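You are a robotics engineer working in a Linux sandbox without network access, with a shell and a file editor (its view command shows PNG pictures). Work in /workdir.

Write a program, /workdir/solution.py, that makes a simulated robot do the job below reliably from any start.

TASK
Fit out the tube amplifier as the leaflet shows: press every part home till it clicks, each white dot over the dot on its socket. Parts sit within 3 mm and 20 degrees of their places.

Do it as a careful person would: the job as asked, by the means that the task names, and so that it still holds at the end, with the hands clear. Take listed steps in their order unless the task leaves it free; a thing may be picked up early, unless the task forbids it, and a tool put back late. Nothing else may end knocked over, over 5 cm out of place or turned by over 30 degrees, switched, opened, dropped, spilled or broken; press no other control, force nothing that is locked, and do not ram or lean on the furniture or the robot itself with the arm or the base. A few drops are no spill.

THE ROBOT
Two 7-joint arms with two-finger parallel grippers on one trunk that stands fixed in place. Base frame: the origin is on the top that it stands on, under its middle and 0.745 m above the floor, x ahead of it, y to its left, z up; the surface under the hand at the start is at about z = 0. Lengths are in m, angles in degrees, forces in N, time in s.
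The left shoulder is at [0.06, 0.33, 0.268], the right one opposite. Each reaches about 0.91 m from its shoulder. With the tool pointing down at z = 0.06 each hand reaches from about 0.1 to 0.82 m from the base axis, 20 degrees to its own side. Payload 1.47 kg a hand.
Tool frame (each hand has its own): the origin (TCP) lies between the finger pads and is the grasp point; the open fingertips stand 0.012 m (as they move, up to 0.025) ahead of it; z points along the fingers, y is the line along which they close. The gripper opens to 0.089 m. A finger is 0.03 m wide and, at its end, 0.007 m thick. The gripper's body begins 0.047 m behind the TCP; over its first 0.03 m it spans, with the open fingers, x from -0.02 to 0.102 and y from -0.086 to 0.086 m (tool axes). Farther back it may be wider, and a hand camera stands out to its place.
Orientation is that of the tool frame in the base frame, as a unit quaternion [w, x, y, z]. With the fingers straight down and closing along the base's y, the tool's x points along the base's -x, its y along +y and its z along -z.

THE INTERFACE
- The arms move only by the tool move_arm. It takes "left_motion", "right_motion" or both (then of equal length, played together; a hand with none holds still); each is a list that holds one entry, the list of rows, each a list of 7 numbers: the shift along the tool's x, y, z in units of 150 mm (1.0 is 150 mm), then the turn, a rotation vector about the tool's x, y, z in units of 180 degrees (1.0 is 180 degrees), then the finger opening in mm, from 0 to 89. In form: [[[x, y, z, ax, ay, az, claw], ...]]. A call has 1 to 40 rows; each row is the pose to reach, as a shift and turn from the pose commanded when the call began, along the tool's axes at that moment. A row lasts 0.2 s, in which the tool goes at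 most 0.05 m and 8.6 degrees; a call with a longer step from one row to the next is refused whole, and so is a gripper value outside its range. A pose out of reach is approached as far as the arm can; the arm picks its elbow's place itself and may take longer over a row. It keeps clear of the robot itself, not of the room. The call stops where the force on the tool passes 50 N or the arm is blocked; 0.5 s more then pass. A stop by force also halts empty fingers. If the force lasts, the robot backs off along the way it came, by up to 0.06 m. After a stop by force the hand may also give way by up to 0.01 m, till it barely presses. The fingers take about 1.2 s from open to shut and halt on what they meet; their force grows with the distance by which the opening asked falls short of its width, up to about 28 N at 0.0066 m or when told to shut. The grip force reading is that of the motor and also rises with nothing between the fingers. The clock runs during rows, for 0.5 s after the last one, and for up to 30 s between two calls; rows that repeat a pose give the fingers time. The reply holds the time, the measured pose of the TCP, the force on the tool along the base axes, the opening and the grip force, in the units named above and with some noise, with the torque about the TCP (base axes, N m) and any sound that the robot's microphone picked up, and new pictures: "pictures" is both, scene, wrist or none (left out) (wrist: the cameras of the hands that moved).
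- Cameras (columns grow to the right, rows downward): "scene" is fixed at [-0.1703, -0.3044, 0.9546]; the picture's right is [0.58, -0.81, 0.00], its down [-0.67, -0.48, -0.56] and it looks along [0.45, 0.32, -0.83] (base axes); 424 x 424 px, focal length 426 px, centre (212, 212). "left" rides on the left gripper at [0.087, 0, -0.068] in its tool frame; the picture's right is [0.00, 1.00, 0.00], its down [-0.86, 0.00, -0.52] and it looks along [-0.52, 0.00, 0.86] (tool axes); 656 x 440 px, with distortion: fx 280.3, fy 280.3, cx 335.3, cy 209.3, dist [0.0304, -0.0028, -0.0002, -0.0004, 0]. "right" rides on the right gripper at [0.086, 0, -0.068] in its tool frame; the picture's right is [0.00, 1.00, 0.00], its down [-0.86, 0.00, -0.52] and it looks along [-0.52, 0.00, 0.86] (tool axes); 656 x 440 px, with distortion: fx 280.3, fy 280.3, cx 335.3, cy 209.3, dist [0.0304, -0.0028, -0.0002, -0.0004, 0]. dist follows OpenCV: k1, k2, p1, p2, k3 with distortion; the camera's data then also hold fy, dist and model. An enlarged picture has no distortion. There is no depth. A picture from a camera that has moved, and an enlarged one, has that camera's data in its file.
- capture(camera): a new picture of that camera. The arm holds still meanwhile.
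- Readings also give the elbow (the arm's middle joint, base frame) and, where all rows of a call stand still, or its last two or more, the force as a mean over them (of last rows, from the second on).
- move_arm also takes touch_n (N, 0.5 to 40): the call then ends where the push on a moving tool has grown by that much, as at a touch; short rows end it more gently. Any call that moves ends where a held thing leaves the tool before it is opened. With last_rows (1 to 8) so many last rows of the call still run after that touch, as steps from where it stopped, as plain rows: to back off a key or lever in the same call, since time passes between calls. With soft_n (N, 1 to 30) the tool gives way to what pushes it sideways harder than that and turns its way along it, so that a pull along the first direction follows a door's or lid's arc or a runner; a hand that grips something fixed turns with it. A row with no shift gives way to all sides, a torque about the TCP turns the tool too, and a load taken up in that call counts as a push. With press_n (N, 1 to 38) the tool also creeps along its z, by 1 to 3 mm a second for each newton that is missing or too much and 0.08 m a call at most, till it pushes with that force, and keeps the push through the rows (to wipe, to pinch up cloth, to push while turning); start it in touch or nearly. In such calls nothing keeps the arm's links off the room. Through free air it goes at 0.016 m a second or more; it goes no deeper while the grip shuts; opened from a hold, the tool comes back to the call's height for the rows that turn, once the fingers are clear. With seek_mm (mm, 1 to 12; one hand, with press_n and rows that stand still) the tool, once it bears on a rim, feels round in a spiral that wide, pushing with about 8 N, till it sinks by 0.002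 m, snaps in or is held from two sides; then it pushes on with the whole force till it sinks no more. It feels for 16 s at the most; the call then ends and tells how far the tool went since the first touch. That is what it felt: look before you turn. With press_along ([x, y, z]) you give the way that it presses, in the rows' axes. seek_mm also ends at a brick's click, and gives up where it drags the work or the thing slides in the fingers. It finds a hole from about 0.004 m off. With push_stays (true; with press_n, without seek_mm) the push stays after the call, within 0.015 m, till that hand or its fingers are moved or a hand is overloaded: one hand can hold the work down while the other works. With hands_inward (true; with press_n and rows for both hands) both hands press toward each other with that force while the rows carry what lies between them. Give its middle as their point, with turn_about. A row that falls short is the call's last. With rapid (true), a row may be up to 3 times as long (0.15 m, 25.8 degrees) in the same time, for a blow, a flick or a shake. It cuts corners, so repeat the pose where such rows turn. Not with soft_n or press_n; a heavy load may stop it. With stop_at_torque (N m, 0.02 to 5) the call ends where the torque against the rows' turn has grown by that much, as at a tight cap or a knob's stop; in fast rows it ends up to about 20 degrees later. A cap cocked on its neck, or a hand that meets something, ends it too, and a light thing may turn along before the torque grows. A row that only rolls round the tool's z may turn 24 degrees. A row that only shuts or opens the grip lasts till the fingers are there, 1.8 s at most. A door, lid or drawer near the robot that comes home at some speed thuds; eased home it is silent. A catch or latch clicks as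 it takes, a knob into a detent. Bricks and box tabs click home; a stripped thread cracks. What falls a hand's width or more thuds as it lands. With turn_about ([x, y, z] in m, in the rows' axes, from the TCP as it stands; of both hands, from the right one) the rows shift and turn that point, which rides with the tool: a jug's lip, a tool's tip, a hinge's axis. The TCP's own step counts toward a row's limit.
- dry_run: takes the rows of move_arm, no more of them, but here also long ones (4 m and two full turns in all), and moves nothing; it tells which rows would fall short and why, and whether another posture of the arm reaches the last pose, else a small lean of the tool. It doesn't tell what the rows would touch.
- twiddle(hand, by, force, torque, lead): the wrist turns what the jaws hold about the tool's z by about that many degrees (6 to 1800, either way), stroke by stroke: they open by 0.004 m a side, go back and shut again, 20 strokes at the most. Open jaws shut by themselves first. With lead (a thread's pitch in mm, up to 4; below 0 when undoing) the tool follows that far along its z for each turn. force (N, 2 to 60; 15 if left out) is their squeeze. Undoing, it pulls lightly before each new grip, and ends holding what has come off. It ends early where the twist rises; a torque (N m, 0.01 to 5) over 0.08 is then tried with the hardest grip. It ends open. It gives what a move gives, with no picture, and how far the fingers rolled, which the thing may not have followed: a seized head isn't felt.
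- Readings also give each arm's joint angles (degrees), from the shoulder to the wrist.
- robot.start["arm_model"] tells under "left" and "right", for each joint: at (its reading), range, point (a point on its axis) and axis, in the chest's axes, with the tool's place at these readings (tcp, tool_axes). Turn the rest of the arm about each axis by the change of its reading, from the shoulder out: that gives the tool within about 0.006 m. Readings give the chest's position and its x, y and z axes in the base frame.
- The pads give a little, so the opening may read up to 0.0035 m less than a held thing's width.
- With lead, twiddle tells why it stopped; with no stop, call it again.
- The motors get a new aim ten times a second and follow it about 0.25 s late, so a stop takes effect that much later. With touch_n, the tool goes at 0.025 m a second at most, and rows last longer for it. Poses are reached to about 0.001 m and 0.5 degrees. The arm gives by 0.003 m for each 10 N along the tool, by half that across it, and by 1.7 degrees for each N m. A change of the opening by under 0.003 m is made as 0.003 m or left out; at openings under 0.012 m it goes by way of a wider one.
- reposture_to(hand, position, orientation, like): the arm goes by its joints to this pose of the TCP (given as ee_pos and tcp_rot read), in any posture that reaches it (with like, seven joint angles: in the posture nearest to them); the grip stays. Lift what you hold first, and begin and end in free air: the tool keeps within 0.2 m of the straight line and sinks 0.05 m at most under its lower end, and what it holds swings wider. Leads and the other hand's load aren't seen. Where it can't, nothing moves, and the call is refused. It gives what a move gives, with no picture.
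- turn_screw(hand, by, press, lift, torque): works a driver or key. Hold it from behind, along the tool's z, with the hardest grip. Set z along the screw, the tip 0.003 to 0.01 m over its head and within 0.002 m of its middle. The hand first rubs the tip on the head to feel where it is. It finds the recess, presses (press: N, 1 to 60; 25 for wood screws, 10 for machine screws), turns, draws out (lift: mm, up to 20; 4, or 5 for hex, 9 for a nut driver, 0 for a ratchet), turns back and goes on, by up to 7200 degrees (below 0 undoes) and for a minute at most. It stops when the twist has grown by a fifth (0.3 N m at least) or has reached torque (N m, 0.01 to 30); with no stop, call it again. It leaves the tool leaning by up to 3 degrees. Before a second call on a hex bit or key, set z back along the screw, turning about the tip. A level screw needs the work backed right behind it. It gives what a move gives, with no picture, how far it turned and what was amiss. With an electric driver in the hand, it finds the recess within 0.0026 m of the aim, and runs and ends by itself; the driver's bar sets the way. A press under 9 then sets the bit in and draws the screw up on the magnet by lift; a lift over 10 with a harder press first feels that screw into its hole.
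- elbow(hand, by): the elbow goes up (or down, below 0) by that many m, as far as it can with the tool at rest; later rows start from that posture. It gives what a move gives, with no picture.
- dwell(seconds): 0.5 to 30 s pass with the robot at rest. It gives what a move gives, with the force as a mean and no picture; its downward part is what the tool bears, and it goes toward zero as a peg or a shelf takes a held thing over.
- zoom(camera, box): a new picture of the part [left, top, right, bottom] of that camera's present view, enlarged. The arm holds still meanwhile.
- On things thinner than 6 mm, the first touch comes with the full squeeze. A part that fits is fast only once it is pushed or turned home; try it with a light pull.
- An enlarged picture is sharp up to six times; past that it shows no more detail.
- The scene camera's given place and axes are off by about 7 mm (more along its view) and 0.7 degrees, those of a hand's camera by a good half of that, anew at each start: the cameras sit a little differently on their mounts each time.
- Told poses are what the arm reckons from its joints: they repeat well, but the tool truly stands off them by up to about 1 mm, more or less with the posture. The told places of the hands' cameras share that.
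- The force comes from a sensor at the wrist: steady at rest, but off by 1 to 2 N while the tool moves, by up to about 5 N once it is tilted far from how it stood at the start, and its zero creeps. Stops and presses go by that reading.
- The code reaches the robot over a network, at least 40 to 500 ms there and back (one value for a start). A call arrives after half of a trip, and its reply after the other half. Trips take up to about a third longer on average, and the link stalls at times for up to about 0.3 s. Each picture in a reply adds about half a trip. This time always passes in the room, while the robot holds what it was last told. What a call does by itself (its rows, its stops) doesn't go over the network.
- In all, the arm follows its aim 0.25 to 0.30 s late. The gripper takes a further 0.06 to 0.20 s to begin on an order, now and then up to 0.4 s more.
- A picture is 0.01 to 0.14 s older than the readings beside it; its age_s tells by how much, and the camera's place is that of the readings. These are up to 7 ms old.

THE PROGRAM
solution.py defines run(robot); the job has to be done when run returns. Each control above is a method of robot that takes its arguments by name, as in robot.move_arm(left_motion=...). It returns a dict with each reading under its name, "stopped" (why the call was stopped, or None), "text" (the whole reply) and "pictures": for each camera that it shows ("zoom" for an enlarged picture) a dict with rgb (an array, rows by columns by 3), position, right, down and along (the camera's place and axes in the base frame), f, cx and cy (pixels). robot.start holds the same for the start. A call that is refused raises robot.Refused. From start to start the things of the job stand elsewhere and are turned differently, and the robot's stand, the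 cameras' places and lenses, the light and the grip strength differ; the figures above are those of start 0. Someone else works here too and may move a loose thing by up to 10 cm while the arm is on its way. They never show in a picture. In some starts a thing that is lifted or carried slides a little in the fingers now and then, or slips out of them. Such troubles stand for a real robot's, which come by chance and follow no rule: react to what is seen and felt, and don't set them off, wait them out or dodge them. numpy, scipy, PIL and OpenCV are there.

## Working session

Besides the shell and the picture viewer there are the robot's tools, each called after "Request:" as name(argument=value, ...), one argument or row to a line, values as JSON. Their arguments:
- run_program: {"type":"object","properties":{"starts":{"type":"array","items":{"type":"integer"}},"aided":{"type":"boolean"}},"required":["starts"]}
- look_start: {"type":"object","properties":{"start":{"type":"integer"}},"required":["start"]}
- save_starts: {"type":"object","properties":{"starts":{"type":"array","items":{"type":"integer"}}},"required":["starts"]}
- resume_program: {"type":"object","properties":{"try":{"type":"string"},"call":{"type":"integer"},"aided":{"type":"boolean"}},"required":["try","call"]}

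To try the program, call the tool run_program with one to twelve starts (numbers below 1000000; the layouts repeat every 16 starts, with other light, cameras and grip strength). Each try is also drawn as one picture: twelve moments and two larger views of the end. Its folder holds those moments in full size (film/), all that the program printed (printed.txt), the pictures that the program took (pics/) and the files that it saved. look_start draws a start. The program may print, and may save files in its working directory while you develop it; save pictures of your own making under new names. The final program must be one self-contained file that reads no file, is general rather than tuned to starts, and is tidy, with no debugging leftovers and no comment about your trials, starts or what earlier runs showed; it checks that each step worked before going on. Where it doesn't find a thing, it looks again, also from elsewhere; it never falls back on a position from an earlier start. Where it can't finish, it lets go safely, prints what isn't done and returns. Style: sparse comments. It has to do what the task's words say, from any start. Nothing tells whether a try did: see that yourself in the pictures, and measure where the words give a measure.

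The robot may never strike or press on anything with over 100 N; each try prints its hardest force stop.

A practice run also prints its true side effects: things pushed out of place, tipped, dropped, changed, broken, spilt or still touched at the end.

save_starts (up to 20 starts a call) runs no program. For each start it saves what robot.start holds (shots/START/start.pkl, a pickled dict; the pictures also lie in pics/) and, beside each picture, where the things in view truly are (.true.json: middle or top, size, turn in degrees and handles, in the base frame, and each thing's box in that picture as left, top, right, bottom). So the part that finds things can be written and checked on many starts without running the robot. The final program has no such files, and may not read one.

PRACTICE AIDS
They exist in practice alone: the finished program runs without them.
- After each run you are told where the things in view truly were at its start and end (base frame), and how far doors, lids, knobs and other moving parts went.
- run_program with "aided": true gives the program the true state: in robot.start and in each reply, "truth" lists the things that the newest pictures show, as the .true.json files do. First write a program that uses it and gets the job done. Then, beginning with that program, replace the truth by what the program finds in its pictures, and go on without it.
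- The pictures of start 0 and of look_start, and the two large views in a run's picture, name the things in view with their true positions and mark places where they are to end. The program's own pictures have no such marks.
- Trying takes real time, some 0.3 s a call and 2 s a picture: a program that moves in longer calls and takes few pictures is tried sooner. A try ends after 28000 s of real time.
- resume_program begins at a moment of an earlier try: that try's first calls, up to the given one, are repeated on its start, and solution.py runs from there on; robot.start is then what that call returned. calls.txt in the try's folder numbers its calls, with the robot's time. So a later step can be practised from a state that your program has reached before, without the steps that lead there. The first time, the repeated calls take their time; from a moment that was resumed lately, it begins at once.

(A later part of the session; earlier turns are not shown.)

```bash
cd /workdir; cat train.py
```

```text
import os; os.environ['OMP_NUM_THREADS']=os.environ['OPENBLAS_NUM_THREADS']='1'
import numpy as np, cv2, pickle, glob, sys, time, multiprocessing as mp
from scipy.linalg.blas import sgemm
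cv2.setNumThreads(0); F=np.float32
NC=15; WID=[24,32,32,32,32]; ENC=[1,1,2,1,1]; UNIT=16.
def shapes():
    S=[(9,12,WID[0])]
    for i,w in enumerate(WID):
        if i: S.append((1,4*WID[i-1],w))
        S+=[(9,w,w)]*ENC[i]
    for i in (3,2,1,0): S+=[(1,WID[i+1],WID[i]),(9,WID[i],WID[i])]
    return S+[(1,WID[0],NC+3)]
SH=shapes(); SIZES=[t*a*b+b for t,a,b in SH]; OFF=np.r_[0,np.cumsum(SIZES)]
def split(v): return [(v[o:o+t*a*b].reshape(t,a,b),v[o+t*a*b:o+t*a*b+b]) for o,(t,a,b) in zip(OFF,SH)]
def padded(x):
    H,W,C=x.shape; p=np.zeros((H+3,W+2,C),F); p[1:H+1,1:W+1]=x; return p.reshape(-1,C)
def c3(p,w,H,W):
    n=H*(W+2); y=np.empty((n,w.shape[2]),F)
    for a in range(0,n,1024):
        b=min(n,a+1024); yt=y[a:b].T
        for t in range(9):
            o=t//3*(W+2)+t%3; sgemm(1.,w[t].T,p[a+o:b+o].T,1. if t else 0.,yt,overwrite_c=1)
    return y.reshape(H,W+2,-1)[:,:W]
def fold(x): H,W,C=x.shape; return x.reshape(H//2,2,W//2,2,C).transpose(0,2,1,3,4).reshape(H//2,W//2,4*C)
def unfold(x): H,W,C=x.shape; return x.reshape(H,W,2,2,C//4).transpose(0,2,1,3,4).reshape(2*H,2*W,C//4)
def forward(P,img):
    tape=[]; it=iter(range(len(P)))
    def conv(x):
        i=next(it); w,b=P[i]; H,W,C=x.shape
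        if len(w)==9: p=padded(x); y=c3(p,w[:],H,W)+b
        else: p=x.reshape(-1,C); y=(p@w[0]+b).reshape(H,W,-1)
        tape.append(p); return y
    acts=[]
    def relu(x): np.maximum(x,0,out=x); acts.append(x); return x
    x=relu(conv(fold(img))); skips=[]
    for i in range(5):
        if i: x=relu(conv(fold(x)))
        for _ in range(ENC[i]): y=conv(x); y+=x; x=relu(y)
        skips.append(x)
    for i in (3,2,1,0):
        x=relu(skips[i]+conv(x).repeat(2,0).repeat(2,1)); y=conv(x); y+=x; x=relu(y)
    return conv(x),tape,acts
def backward(P,PT,G,d,tape,acts):
    idx=[len(P)]
    def conv(d,need=True):
        idx[0]-=1; i=idx[0]; w,_=P[i]; gw,gb=G[i]; p=tape[i]; H,W,C=d.shape
        if len(w)==1:
            d2=d.reshape(-1,C); gw[0]+=p.T@d2; gb+=np.ones(len(d2),F)@d2; return (d2@w[0].T).reshape(H,W,-1)
        q=padded(d); n=H*(W+2); gb+=np.ones(len(q),F)@q
        for a in range(0,n,1024):
            b=min(n,a+1024); qt=q[W+3+a:W+3+b].T
            for t in range(9):
                o=t//3*(W+2)+t%3; sgemm(1.,qt,p[a+o:b+o].T,1.,gw[t].T,trans_b=1,overwrite_c=1)
        return c3(q,PT[i],H,W) if need else None
    def relu(d): return d*(acts.pop()>0)
    d=conv(d); ds=[]
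    for i in range(4):
        d=relu(d); d=relu(d+conv(d)); ds.append(d)
        d=conv(d[::2,::2]+d[1::2,::2]+d[::2,1::2]+d[1::2,1::2])
    for i in (4,3,2,1,0):
        if i<4: d=d+ds[i]
        for _ in range(ENC[i]): d=relu(d); d=d+conv(d)
        if i: d=unfold(conv(relu(d)))
    conv(relu(d),False)
def prep(rgb): return (np.sqrt(rgb.astype(F))*F(.25)-F(2.6))
class Data:
    def __init__(s,pats):
        s.groups=[]; s.hard=[]; s.bar=.3
        for pat,w in pats:
            items=[]
            for f in sorted(glob.glob(f'/workdir/ds/{pat}.pkl')):
                ms=pickle.load(open(f,'rb'))
                if 'jpg' in ms[0]: items+=[m for m in ms for _ in range({'take':2,'press_home':2,'look':2,'extra_view':2,'lay':2}.get(m['why'],1))]; continue
                mm=np.memmap(f[:-3]+'bin',np.uint8,'r')
                for m in ms: H,W,_=m['shape']; o=m['at']; m['a']=np.asarray(mm[o:o+H*W*3]).reshape(H,W,3); m['b']=np.asarray(mm[o+H*W*3:o+H*W*5]).reshape(H,W,2); items.append(m)
            if items: s.groups.append((items,w))
        s.spr=[(np.load(f[:-9]+'.npy',mmap_mode='r'),np.load(f)) for f in glob.glob('/workdir/ds/spr*_ends.npy')]
        s.p=np.array([w for _,w in s.groups]); s.p=s.p/s.p.sum()
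    def pick(s,r):
        g=s.groups[r.choice(len(s.groups),p=s.p)][0]; return s.open(g[r.integers(len(g))])
    def open(s,m):
        if 'jpg' not in m: return m
        a=cv2.imdecode(m['jpg'],1); b=cv2.imdecode(m['png'],0); W=a.shape[1]; return dict(m,src=m,a=a,b=np.dstack([b[:,:W],b[:,W:]]))
    def crop(s,r,m,c,mmpx,S,target=None,jit=.3):
        target=target or np.exp(r.uniform(np.log(.5),np.log(1.6))); k=np.clip(mmpx/target,.55,1.35); a=r.uniform(0,7)
        A=k*np.array([[np.cos(a),-np.sin(a)],[np.sin(a),np.cos(a)]])*(1+r.normal(0,.03,2))*[r.choice([-1,1]),1]
        M=np.c_[A,S/2+r.uniform(-jit,jit,2)*S-A@c]
        rgb=cv2.warpAffine(m['a'],M,(S,S),flags=cv2.INTER_CUBIC if r.random()<.6 else cv2.INTER_LINEAR,borderMode=cv2.BORDER_REFLECT).astype(F)
        ids,hs=cv2.split(cv2.warpAffine(m['b'],M,(S,S),flags=cv2.INTER_NEAREST,borderValue=(255,0)))
        e=m['ends'].copy(); e[:,1:3]=e[:,1:3]@A.T+M[:,2]; e[:,3:5]=e[:,3:5]@A.T+M[:,2]
        return rgb,ids,hs,e,mmpx/k
    def part(s,r,m):
        w=(m['vis']*m['ends'][:,5]**2>120)*(m['ends'][:,5]<2.1)*m.get('focus',1)
        if w.sum()==0: return None
        w=w*np.array([2,1,1.3,1.3,1.5,1.3,2.5])[m['ends'][:,0].astype(int)-8]
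        i=r.choice(len(w),p=w/w.sum()); e=m['ends'][i]; return i,(e[1:3]+e[3:5])/2,e[5]
    def sprite(s,r,rgb,ids,hs,ends,mm):
        A,E=s.spr[r.integers(len(s.spr))]; i=r.integers(len(E)); e=E[i]; S=len(ids); mm=np.clip(mm*np.exp(r.normal(0,.15)),.42,1.7); a=r.uniform(0,7); k=.45/mm
        fing=np.argwhere(ids[20:-20,20:-20]==7); c=fing[r.integers(len(fing)),::-1]+20+r.normal(0,12/mm,2) if len(fing)>50 and e[5] else r.uniform(10,S-10,2)
        M=k*np.array([[np.cos(a),-np.sin(a)],[np.sin(a),np.cos(a)]]); M=np.c_[M,c-M@[43.5,43.5]]; im=np.asarray(A[i]).astype(F)/255
        warp=lambda x,sg:cv2.warpAffine(cv2.GaussianBlur(x,(0,0),sg),M,(S,S))
        soft=warp(im[...,:4],r.uniform(.42,1.)/k); al,h,gr,sh=cv2.split(warp(im[...,3:],.25/k)); body=al>.5
        front=((ids==7)|(ids==255))&(r.random()<.75 or not e[5])
        if ((ids==255)&body).sum()>.1*body.sum() and not e[5] or (front&body).sum()>.6*body.sum() or body.sum()<20: return ends
        if not e[5] and ((ids>=16)&(ids<255)&body).sum()>.05*body.sum(): return ends
        keep=1-cv2.GaussianBlur(front.astype(F),(0,0),.7); rgb*=(1-sh*keep)[...,None]**F(.6)
        bg=cv2.blur(rgb,(int(14/mm)|1,)*2)/255; sa=soft[...,3:]
        col=(np.maximum(soft[...,:3]*F(1.11)/np.maximum(sa,.02),0)**F(2.2)+(gr/np.maximum(al,.3))[...,None]*np.maximum(bg,0)**F(2.2))**F(1/2.2)*255
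        if r.random()<.5: col+=F(r.uniform(0,1))*(col*sa+rgb*(1-sa)-cv2.GaussianBlur(col*sa+rgb*(1-sa),(0,0),1.2))
        col=np.clip(col+r.standard_normal((S,S,1),F)*F(r.uniform(0,3)),0,255); sa=sa*keep[...,None]; rgb+=(col-rgb)*sa
        body&=~front; ids[body]=16+len(ends); hs[body]=np.clip(h[body]/al[body]*255,0,255)
        return np.vstack([ends,np.r_[e[0],(e[1:5].reshape(2,2)@M[:,:2].T+M[:,2]).ravel(),mm]])
    def sample(s,r,S=160):
        m=s.pick(r); u=r.random(); p=s.part(r,m) if u<.62 else None; H,W,_=m['shape']
        if p: c,mm=np.clip(p[1],30,[W-30,H-30]),p[2]
        elif u<.76 and len(m['sock']): c,mm=m['sock'][r.integers(len(m['sock']))].astype(float),m['scale']
        else: c,mm=r.uniform(50,[W-50,H-50]),m['scale']
        s.last=m.get('src',m),c,mm,0
        if len(s.hard)>200 and r.random()<.22: m,c,mm,_=s.last=s.hard.pop(r.integers(len(s.hard))); m=s.open(m)
        rgb,ids,hs,ends,mm=s.crop(r,m,c,mm,S)
        if r.random()<.15:
            k=cv2.GaussianBlur((ids==0).astype(F),(0,0),1.)[...,None]
            rgb=rgb*(1-k)+k*(rgb[...,r.permutation(3)]*r.uniform(.4,1.5,3).astype(F)+F(r.uniform(0,40)))
        if r.random()<.35:
            for _ in range(r.integers(1,4)):
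                n=s.pick(r); p=s.part(r,n)
                if not p or p[2]/mm>1.35 or p[2]/mm<.5: continue
                a,b,h,e,_=s.crop(r,n,p[1],p[2],S,mm,.4); k=(b==16+p[0])
                if (cv2.dilate(k.astype(np.uint8),np.ones((5,5),np.uint8))&((b==255)|(b==7))).sum()>8: continue
                sh=cv2.blur(k.astype(F),(9,9)); rgb*=(1-F(r.uniform(0,.6))*np.roll(sh,r.integers(-3,4,2),(0,1)))[...,None]
                al=cv2.GaussianBlur(k.astype(F),(3,3),.6)[...,None]; rgb=rgb*(1-al)+a*al
                ids[k]=16+len(ends); hs[k]=h[k]; ends=np.vstack([ends,e[p[0]]])
        if s.spr and r.random()<.4:
            for _ in range(r.integers(1,4)): ends=s.sprite(r,rgb,ids,hs,ends,mm)
        g=np.exp(r.normal(0,.16)+r.normal(0,.05,3)).astype(F); gam=F(np.exp(r.normal(0,.12)))
        rgb=255*(np.maximum(rgb,0)/255*g)**gam
        grey=rgb@np.full((3,1),1/3,F); rgb=grey+(rgb-grey)*F(np.exp(r.normal(0,.13)))
        if r.random()<.3: rgb=cv2.GaussianBlur(rgb,(0,0),r.uniform(.4,1.))
        if r.random()<.6: rgb+=r.standard_normal(rgb.shape,F)*F(r.uniform(0,5))
        return np.clip(rgb,0,255),ids,hs,ends
CW=np.array([1,1,1.3,1,1,1,4,.7,3,3,3,4,3,5,6],F); EYE=np.eye(NC+1,dtype=F)[:,:NC]
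def loss(out,ids,hs,ends):
    lut=np.full(256,NC); lut[:8]=range(8); lut[16:16+len(ends)]=ends[:,0]; c=lut[ids]
    T=(EYE[c[::2,::2]]+EYE[c[1::2,::2]]+EYE[c[::2,1::2]]+EYE[c[1::2,1::2]])*F(.25); mass=T@np.ones(NC,F)
    w=cv2.dilate(T@CW,np.ones((5,5),np.uint8))*(mass>.9)
    z=out[...,:NC]; e=np.exp(np.clip(z-z.max(-1,keepdims=True),-40,0)); p=e/(e@np.ones(NC,F))[...,None]; n=F(w.size)
    d=np.zeros_like(out); d[...,:NC]=(p-T)*(w/n)[...,None]; l1=-(w*((T*np.log(p+1e-7))@np.ones(NC,F))).sum()/n
    i=ids[::2,::2]; k=(i==ids[1::2,1::2])&(i>=16)&(i<255); l2=np.zeros(3)
    if k.any():
        j=i[k]-16; yy,xx=np.nonzero(k); u=np.stack([xx,yy],1)*2+.5; mid=(ends[:,1:3]+ends[:,3:5])/2; n=np.hypot(*(ends[:,3:5]-ends[:,1:3]).T)
        t=np.c_[(mid[j]-u)/UNIT,(hs[::2,::2][k]/255+hs[1::2,1::2][k]/255)-1]
        area=np.bincount(j)[j]; size=n[j]+20/ends[j,5].clip(.6,1.3)
        ww=(.15*np.minimum(area,60)/60/area)[:,None]*np.c_[(60/size)[:,None]*[.7,.7],np.where(ends[j,0]==12,6.,np.where(ends[j,0]>12,4.,2.5))]
        er=out[k][:,NC:]-t; eps=np.array([.15,.15,.5]); rt=np.sqrt(er**2+eps**2)
        e=ww*(rt-eps); l2=np.array([e[:,:2].sum(),e[ends[j,0]!=12,2].sum(),e[ends[j,0]==12,2].sum()]); dd=d[k]; dd[:,NC:]=ww*er/rt; d[k]=dd
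    return d,l1,l2
def newton(G):
    X=G/(np.linalg.norm(G)+1e-9); tr=X.shape[0]>X.shape[1]; X=X.T if tr else X
    for _ in range(5): A=X@X.T; X=3.4445*X+(-4.775*A+2.0315*A@A)@X
    return X.T if tr else X
def quant(v,step=.22):
    q=v.copy(); ints=[]; sc=[]
    for i,(w,b) in enumerate(split(q)):
        s=np.float16(np.maximum(w.std()*(step if 0<i<len(SH)-1 else .04),np.abs(w).max()/127)).astype(F); n=np.round(w/s); w[:]=n*s; ints.append(n.astype(np.int8)); sc.append(s)
    return q,ints,sc
def work(W,Gs,seed,pats,B,conn):
    r=np.random.default_rng(seed); D=pats; P=split(W); G=split(Gs)
    def step():
        Gs[:]=0; PT=[np.ascontiguousarray(w[::-1].transpose(0,2,1)) for w,_ in P]; L=np.zeros(4)
        for _ in range(B):
            rgb,ids,hs,ends=D.sample(r); out,tape,acts=forward(P,prep(rgb)); d,a,b=loss(out,ids,hs,ends); backward(P,PT,G,d,tape,acts); L+=np.r_[a,b]
            hard=a+b.sum()>D.bar; D.bar*=np.exp(.01*(hard-.24))
            if hard and D.last[3]<3 and len(D.hard)<3000: D.hard.append((*D.last[:3],D.last[3]+1))
        return L/B
    if conn is None: return step
    while conn.recv(): conn.send(step())
if __name__=='__main__':
    name,init,steps,lr,pats=sys.argv[1],sys.argv[2],int(sys.argv[3]),float(sys.argv[4]),Data(eval(sys.argv[5])); B=4
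    N=OFF[-1]; W,G0,G1=[np.frombuffer(mp.RawArray('f',int(N)),F) for _ in range(3)]; r=np.random.default_rng(); V=np.zeros(N,F)
    if init=='-':
        for i,(w,b) in enumerate(split(V)):
            t,a,c=w.shape; w[:]=r.normal(0,np.sqrt(2/(t*a))*(.3 if t==9 and i else .1 if i==len(SH)-1 else .7),w.shape)
    else: V[:]=np.load(init)
    a,b=mp.Pipe(); pr=mp.Process(target=work,args=(W,G1,r.integers(1<<30),pats,B,b),daemon=True); pr.start(); step=work(W,G0,r.integers(1<<30),pats,B,None)
    M=np.zeros(N,F); M2=np.zeros(N,F); t0=time.time(); acc=[]; gn=None
    for it in range(1,steps+1):
        f=it/steps; W[:]=quant(V)[0] if f>.93 else V
        a.send(1); L=(step()+a.recv())/2; g=(G0+G1)/(2*B); acc.append(L)
        n=np.linalg.norm(g); gn=n if gn is None else .98*gn+.02*min(n,2*gn); g*=min(1,2*gn/n)
        l=lr*min(1,it/100)*min(1,(1-f)/.6+.01); M=.95*M+.05*g; M2=.995*M2+.005*g*g; U=.95*M+.05*g
        A=(U/(1-.95**it)/(np.sqrt(M2/(1-.995**it))+1e-9)).astype(F)
        for i,((w,bb),(u,_),(aw,ab)) in enumerate(zip(split(V),split(U),split(A))):
            t,ci,co=w.shape; bb-=l*.5*ab
            if i==len(SH)-1: w-=l*.5*aw
            else: w*=1-l*.015; w-=l*newton(u.reshape(-1,co)).reshape(w.shape)
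        if it%500==0 or it==50:
            print(it,np.mean(acc,0).round(4),round(time.time()-t0),flush=True); acc=[]; np.save(f'/workdir/tmp/{name}.npy',V)
    a.send(0); np.save(f'/workdir/tmp/{name}.npy',V)
```

```bash
cd /workdir; cat src/a_base.py src/b_arm.py
```

```text
"""Fit out the tube amplifier: find the parts, stand them up between the two hands, press them home."""
import base64
import contextlib
import copy
import functools
import itertools
import lzma
import re
from dataclasses import dataclass, field, replace

import cv2
import numpy as np
from scipy.linalg import block_diag
from scipy.spatial import ConvexHull
from scipy.spatial.transform import Rotation

X, Y, Z = np.eye(3)
DOWN = np.diag([-1.0, 1.0, -1.0])
OPEN = 0.089


class Setback(Exception):
    """A step did not work out; the caller looks again and retries."""


class Blocked(Setback):
    """A hand cannot get to where it was to go."""


class Moved(Setback):
    """Things are no longer where they were seen; the whole table has to be looked over."""


def unit(v):
    v = np.asarray(v, float)
    return v / max(np.linalg.norm(v), 1e-12)


def cross(a, b):
    return np.array([a[1] * b[2] - a[2] * b[1], a[2] * b[0] - a[0] * b[2], a[0] * b[1] - a[1] * b[0]])


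def rodrigues(w):
    return cv2.Rodrigues(np.asarray(w, float))[0]


def rotvec(R):
    return Rotation.from_matrix(R).as_rotvec()


def turn(axis, degrees):
    return rodrigues(unit(axis) * np.radians(degrees))


def wrap(degrees):
    return (degrees + 180.0) % 360.0 - 180.0


def heading(v):
    return float(np.degrees(np.arctan2(v[1], v[0])))


def level(degrees):
    return np.array([np.cos(np.radians(degrees)), np.sin(np.radians(degrees)), 0.0])


def angle(a, b):
    return float(np.degrees(np.arccos(np.clip(unit(a) @ unit(b), -1, 1))))


def swing(a, b):
    """Rotation vector of the shortest turn from direction a to direction b."""
    return unit(cross(a, b)) * np.radians(angle(a, b))


def frame(z, x):
    z = unit(z)
    x = unit(x - (x @ z) * z)
    return np.column_stack([x, cross(z, x), z])


def pointing_down(camera_side):
    return frame(-Z, level(camera_side))


@dataclass
class Pose:
    p: np.ndarray = field(default_factory=lambda: np.zeros(3))
    R: np.ndarray = field(default_factory=lambda: np.eye(3))

    def __matmul__(self, other):
        return Pose(self.p + self.R @ other.p, self.R @ other.R)

    def inverse(self):
        return Pose(-self.R.T @ self.p, self.R.T)

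    def apply(self, points):
        return np.asarray(points) @ self.R.T + self.p

    def local(self, points):
        return (np.asarray(points) - self.p) @ self.R

    def shifted(self, by):
        return Pose(self.p + by, self.R)

    def advanced(self, by):
        return self.shifted(by * self.axis)

    def rolled(self, degrees):
        return Pose(self.p, self.R @ turn(Z, degrees))

    def gap(self, other):
        return np.linalg.norm(self.p - other.p), np.degrees(np.linalg.norm(rotvec(self.R.T @ other.R)))

    def kinship(self, poses, distance, degrees):
        """About how many of the poses are much like this one."""
        return sum(np.exp(-(off / distance) ** 2 - (turned / degrees) ** 2) for off, turned in map(self.gap, poses))

    @property
    def axis(self):
        return self.R[:, 2]


# ---------------------------------------------------------------- arms

class Chain:
    """Kinematics of one arm."""

    STIFFNESS = np.array([1300, 1100, 750, 750, 500, 700, 700])  # N m per radian

    def __init__(self, model, chest):
        self.chest = chest
        self.at = np.radians(model["at"])
        self.low, self.high = np.radians(model["range"]).T
        self.points = np.array(model["point"])
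        self.axes = np.array([unit(a) for a in model["axis"]])
        self.tool = Pose(np.array(model["tcp"]), np.array(model["tool_axes"]).T)
        self.shoulder = chest.apply(self.points[0])

    def forward(self, q):
        R, p = self.chest.R, self.chest.p
        points, axes = np.empty((7, 3)), np.empty((7, 3))
        for i in range(7):
            points[i], axes[i] = R @ self.points[i] + p, R @ self.axes[i]
            R = R @ rodrigues(self.axes[i] * (q[i] - self.at[i]))
            p = points[i] - R @ self.points[i]
        return Pose(p, R) @ self.tool, points, axes

    def converge(self, q, goal, locked=None):
        """The joint angles near q that put the tool at the goal, or None."""
        for _ in range(25):
            tool, points, axes = self.forward(q)
            error = np.r_[goal.p - tool.p, 0.25 * cv2.Rodrigues(goal.R @ tool.R.T)[0].ravel()]
            if np.abs(error).max() < 0.001:
                return q
            J = np.vstack([np.cross(axes, tool.p - points).T, 0.25 * axes.T]) * (np.arange(7) != locked)
            move = J.T @ np.linalg.solve(J @ J.T + 1e-4 * np.eye(6), error)
            q = q + move * min(1.0, 0.4 / max(np.abs(move).max(), 1e-9))
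        return None

    def solve(self, goal):
        """The posture that has the elbow on top, or as near that as the wrist's range allows."""
        q = np.radians([heading(goal.p - 0.25 * goal.axis - self.shoulder) * self.axes[0, 2], -10, 0, 100, 0, 90, 0])
        tool, _, axes = self.forward(q)
        q[6] = np.radians(heading(tool.R.T @ goal.R[:, 0])) * (axes[6] @ tool.axis)
        q = self.converge(q, goal, locked=2)
        if q is None:
            return None
        wrist = wrap(np.degrees(q[6]))
        q[6] = np.radians(np.clip(wrist, -168, 168))
        return q if abs(wrist) <= 168 else self.converge(q, goal, locked=6)

    def follow(self, q, poses):
        """The posture at the end of a short path that starts from q."""
        for pose in poses:
            q = None if q is None else self.converge(q, pose)
        return q

    def yielding(self, q):
        """How far the tool shifts and turns for each newton that pushes it up."""
        tool, points, axes = self.forward(q)
        J = np.vstack([np.cross(axes, tool.p - points).T, axes.T])
        return np.split(J @ (J[2] / self.STIFFNESS), 2)

    def strain(self, q):
        """Grows as a joint nears its end, the elbow straightens or it swings aside."""
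        if q is None:
            return np.inf
        room = np.degrees(np.minimum(q - self.low, self.high - q))
        room[3] = min(room[3] * 2, np.degrees(q[3]) - 20)
        cost = np.sum(np.clip(1 - room / 20, 0, None) ** 2) + q[2] ** 2 + (max(0, 70 - np.degrees(q[3])) / 25) ** 2
        return float(cost) if room.min() > 2 else np.inf


def between(a, b, stride=0.04, twist=8.0):
    """Evenly spaced poses that lead from a to b."""
    step = rotvec(a.R.T @ b.R)
    count = int(np.ceil(max(np.linalg.norm(b.p - a.p) / stride, np.degrees(np.linalg.norm(step)) / twist, 1)))
    return [Pose(a.p + t * (b.p - a.p), a.R @ rodrigues(t * step)) for t in np.arange(1, count + 1) / count]


class View:
    """An undistorted picture with its camera."""

    def __init__(self, picture, hand=None, tool=None):
        self.hand, self.tool = hand, tool
        self.rgb = np.ascontiguousarray(picture["rgb"][:, :, :3])
        self.f = float(picture["f"])
        self.centre = np.array([picture["cx"], picture["cy"]], float) - 0.5
        if "dist" in picture:
            K = np.array([[self.f, 0, self.centre[0]], [0, picture.get("fy", self.f), self.centre[1]], [0, 0, 1]])
            plain = K.copy()
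            plain[1, 1] = self.f
            maps = cv2.initUndistortRectifyMap(K, np.asarray(picture["dist"], float), None, plain,
                                               self.rgb.shape[1::-1], cv2.CV_32FC1)
            self.rgb = cv2.remap(self.rgb, *maps, cv2.INTER_CUBIC, borderMode=cv2.BORDER_REPLICATE)
        self.told = Pose(np.array(picture["position"], float),
                         frame(np.array(picture["along"]), np.array(picture["right"])))
        self.pose = self.told
        self.size = np.array(self.rgb.shape[1::-1])

    def project(self, points):
        c = self.pose.local(points)
        return self.centre + self.f * c[..., :2] / np.maximum(c[..., 2:], 1e-3)

    def rays(self, pixels):
        d = (np.asarray(pixels, float) - self.centre) / self.f
        return np.concatenate([d, np.ones(d.shape[:-1] + (1,))], -1) @ self.pose.R.T

    def within(self, frame_):
        """The same picture with its camera given in another frame."""
        view = copy.copy(self)
        view.pose = frame_.inverse() @ self.pose
        return view

    def inside(self, pixels, margin=0):
        return np.all((pixels >= margin) & (pixels <= self.size - 1 - margin), -1)


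class Ear:
    """Counts the clicks of parts going home. Where one pops loose, the place is kept till it has clicked again."""

    def __init__(self):
        self.clicks, self.pops = 0, []

    def listen(self, reply, place):
        for sound in re.findall("snap|click|pop", " ".join(re.findall("heard:.*", reply["text"]))):
            if sound == "pop":
                self.pops.append(place)
            elif self.pops:
                self.pops.pop()
            else:
                self.clicks += 1


class Hand:
    """One arm with its gripper and camera."""

    def __init__(self, robot, name, ear):
        start = robot.start
        self.robot, self.name, self.ear = robot, name, ear
        self.side = 1 if name == "left" else -1
        self.chain = Chain(start["arm_model"][name],
                           Pose(np.array(start["chest position"]), np.array(start["chest axes"]).T))
        self.base = self.chain.shoulder * [1, 1, 0]
        self.asked, self.balked = OPEN, []
        self.read(start)
        self.aim = self.tool
        self.mount = self.tool.inverse() @ View(start["pictures"][name]).told
        self.trim = Pose()
        self.held = self.grip = None
        self.sure = False

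    def read(self, reply):
        w, x, y, z = reply[self.name + "_tcp_rot"]
        self.tool = Pose(np.array(reply[self.name + "_ee_pos"], float), Rotation.from_quat([x, y, z, w]).as_matrix())
        self.q = np.radians(reply[self.name + "_joint angles"])
        self.force = np.array(reply[self.name + "_contact_force"], float)
        self.width = float(reply[self.name + "_grip_width"])
        self.ear.listen(reply, self.tool.p)

    def arrive(self, reply, goal):
        """Take in the reply to a move and tell whether the goal was reached."""
        self.read(reply)
        (off, turned), load = self.tool.gap(goal), np.linalg.norm(self.force)
        arrived = not reply["stopped"] and off < 0.012 + 0.001 * load and turned < 3 + 0.1 * load
        self.aim = goal if arrived else self.tool
        if self.held and ("left the tool" in str(reply["stopped"]) or abs(self.width - self.grip.width) > 0.002):
            self.check_hold()
        return arrived

    def check_hold(self):
        held, self.held = self.held, None
        self.jaws(0)
        if self.width < 0.004:
            raise Moved(f"the {held.kind.name} slipped out of the fingers")
        self.held, self.grip.width = held, self.width

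    def move(self, goal, opening=None, stride=0.03, **options):
        """One straight move; tells whether it got to the goal."""
        poses = between(self.aim, goal, max(stride, self.aim.gap(goal)[0] / 38))
        steps = [self.aim.inverse() @ pose for pose in poses + [goal] * (len(poses) > 1)]
        self.asked = self.asked if opening is None else float(np.clip(opening, 0, OPEN))
        rows = [[*map(float, step.p / 0.15), *map(float, rotvec(step.R) / np.pi), 1000 * self.asked] for step in steps]
        return self.arrive(self.robot.move_arm(**{self.name + "_motion": [rows]}, **options), goal)

    def go(self, goal, opening=None):
        if not self.move(goal, opening) or self.tool.gap(goal)[0] > 0.004:
            self.aim = self.tool
            raise Blocked(f"the {self.name} hand stopped short")

    def feel(self, goal, force, stride=0.002):
        """Move straight to the goal or till the push grows by force; tells whether something was met."""
        return not self.move(goal, stride=stride, touch_n=force)

    def bear(self, goal):
        """Creep straight down or up to the goal, and give the resistance after each step.

        The arm yields sideways under load, so it aims beside the goal by as much. It also follows a guide a little."""
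        rest, (shift, tip), load, guided = self.force, self.chain.yielding(self.q), np.zeros(3), np.zeros(3)
        way = np.sign(goal.p[2] - self.tool.p[2])
        for _ in range(45):
            coming = load[2] - 3 * way * (abs(load[2]) > 2)
            aim = goal.p + guided - coming * shift
            moved = self.move(Pose(np.r_[aim[:2], self.aim.p[2] + 0.002 * way], rodrigues(-coming * tip) @ goal.R))
            load = self.force - rest
            guided = np.clip(guided + 0.0002 * (load - np.clip(load, -0.7, 0.7)), -0.0015, 0.0015)
            yield -way * load[2]
            if not moved or way * (self.tool.p[2] - goal.p[2]) > 0:
                return

    def ease(self):
        """Take the load off without stirring."""
        self.move(self.tool)

    def jaws(self, opening):
        self.move(self.aim, opening)

    def let_go(self, play, away):
        self.held = None
        self.jaws(self.width + play)
        self.move(self.aim.shifted(away), stride=0.015)

    def swing_to(self, goal, posture):
        """Go by the joints; tells whether the robot accepted the way."""
        x, y, z, w = Rotation.from_matrix(goal.R).as_quat().tolist()
        try:
            reply = self.robot.reposture_to(hand=self.name, position=goal.p.tolist(), orientation=[w, x, y, z],
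                                            like=np.degrees(posture).tolist())
        except self.robot.Refused:
            return False
        if not self.arrive(reply, goal):
            raise Blocked(f"the {self.name} hand stopped on its way")
        return True

    def roll_to(self, wrist):
        """Turn the last joint alone to that angle."""
        posture = np.r_[self.q[:6], np.radians(wrist)]
        tool, _, axes = self.chain.forward(self.q)
        if not self.swing_to(self.aim.rolled((wrist - np.degrees(self.q[6])) * (axes[6] @ tool.axis)), posture):
            raise Blocked(f"the {self.name} hand cannot roll here")

    def crowding(self, pose):
        """The cost of having the wrist or the camera near the other arm's shoulder."""
        spine = pose.apply([[0, 0, -0.06], [0, 0, -0.18], [0, 0, -0.3], [0.065, 0, -0.08]])
        room = np.linalg.norm((spine - self.base * [1, -1, 1])[:, :2], axis=1).min()
        return 5 * (max(0, 0.21 - room) / 0.08) ** 2 if room > 0.12 else np.inf

    def effort(self, *poses):
        """The cost of going to the first pose and on through the others."""
        q = self.chain.solve(poses[0])
        if q is None:
            return np.inf
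        return np.abs(q - self.q).max() / 8 + max(self.chain.strain(self.chain.follow(q, [pose])) + self.crowding(pose)
                                                  + 3 * pose.kinship(self.balked, 0.05, 15) for pose in poses)

    def stretch(self, point):
        """The cost of working at that point from above; 8 where the hand cannot."""
        way = (point - self.base)[:2]
        pose = Pose(point, pointing_down(heading(point - self.base * [1, -1, 1])))
        strain = self.chain.strain(self.chain.solve(Pose(point, pointing_down(heading(way)))))
        return min(8.0, strain + self.crowding(pose) + 2 * max(0, np.linalg.norm(way) - 0.45))

    def camera_at(self, eye, target, side):
        """Tool pose that puts the camera at eye, on the given side of the tool, with target clear of the fingers."""
        sight = frame(target - eye, cross(Z, -level(side)))
        return Pose(np.asarray(eye, float), sight @ turn(X, -12)) @ self.mount.inverse()

    def capture(self):
        reply = self.robot.capture(camera=self.name)
        self.ear.listen(reply, self.tool.p)
        view = View(reply["pictures"][self.name], self.name, self.tool)
        view.pose = view.told @ self.trim
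        return study(view)
```

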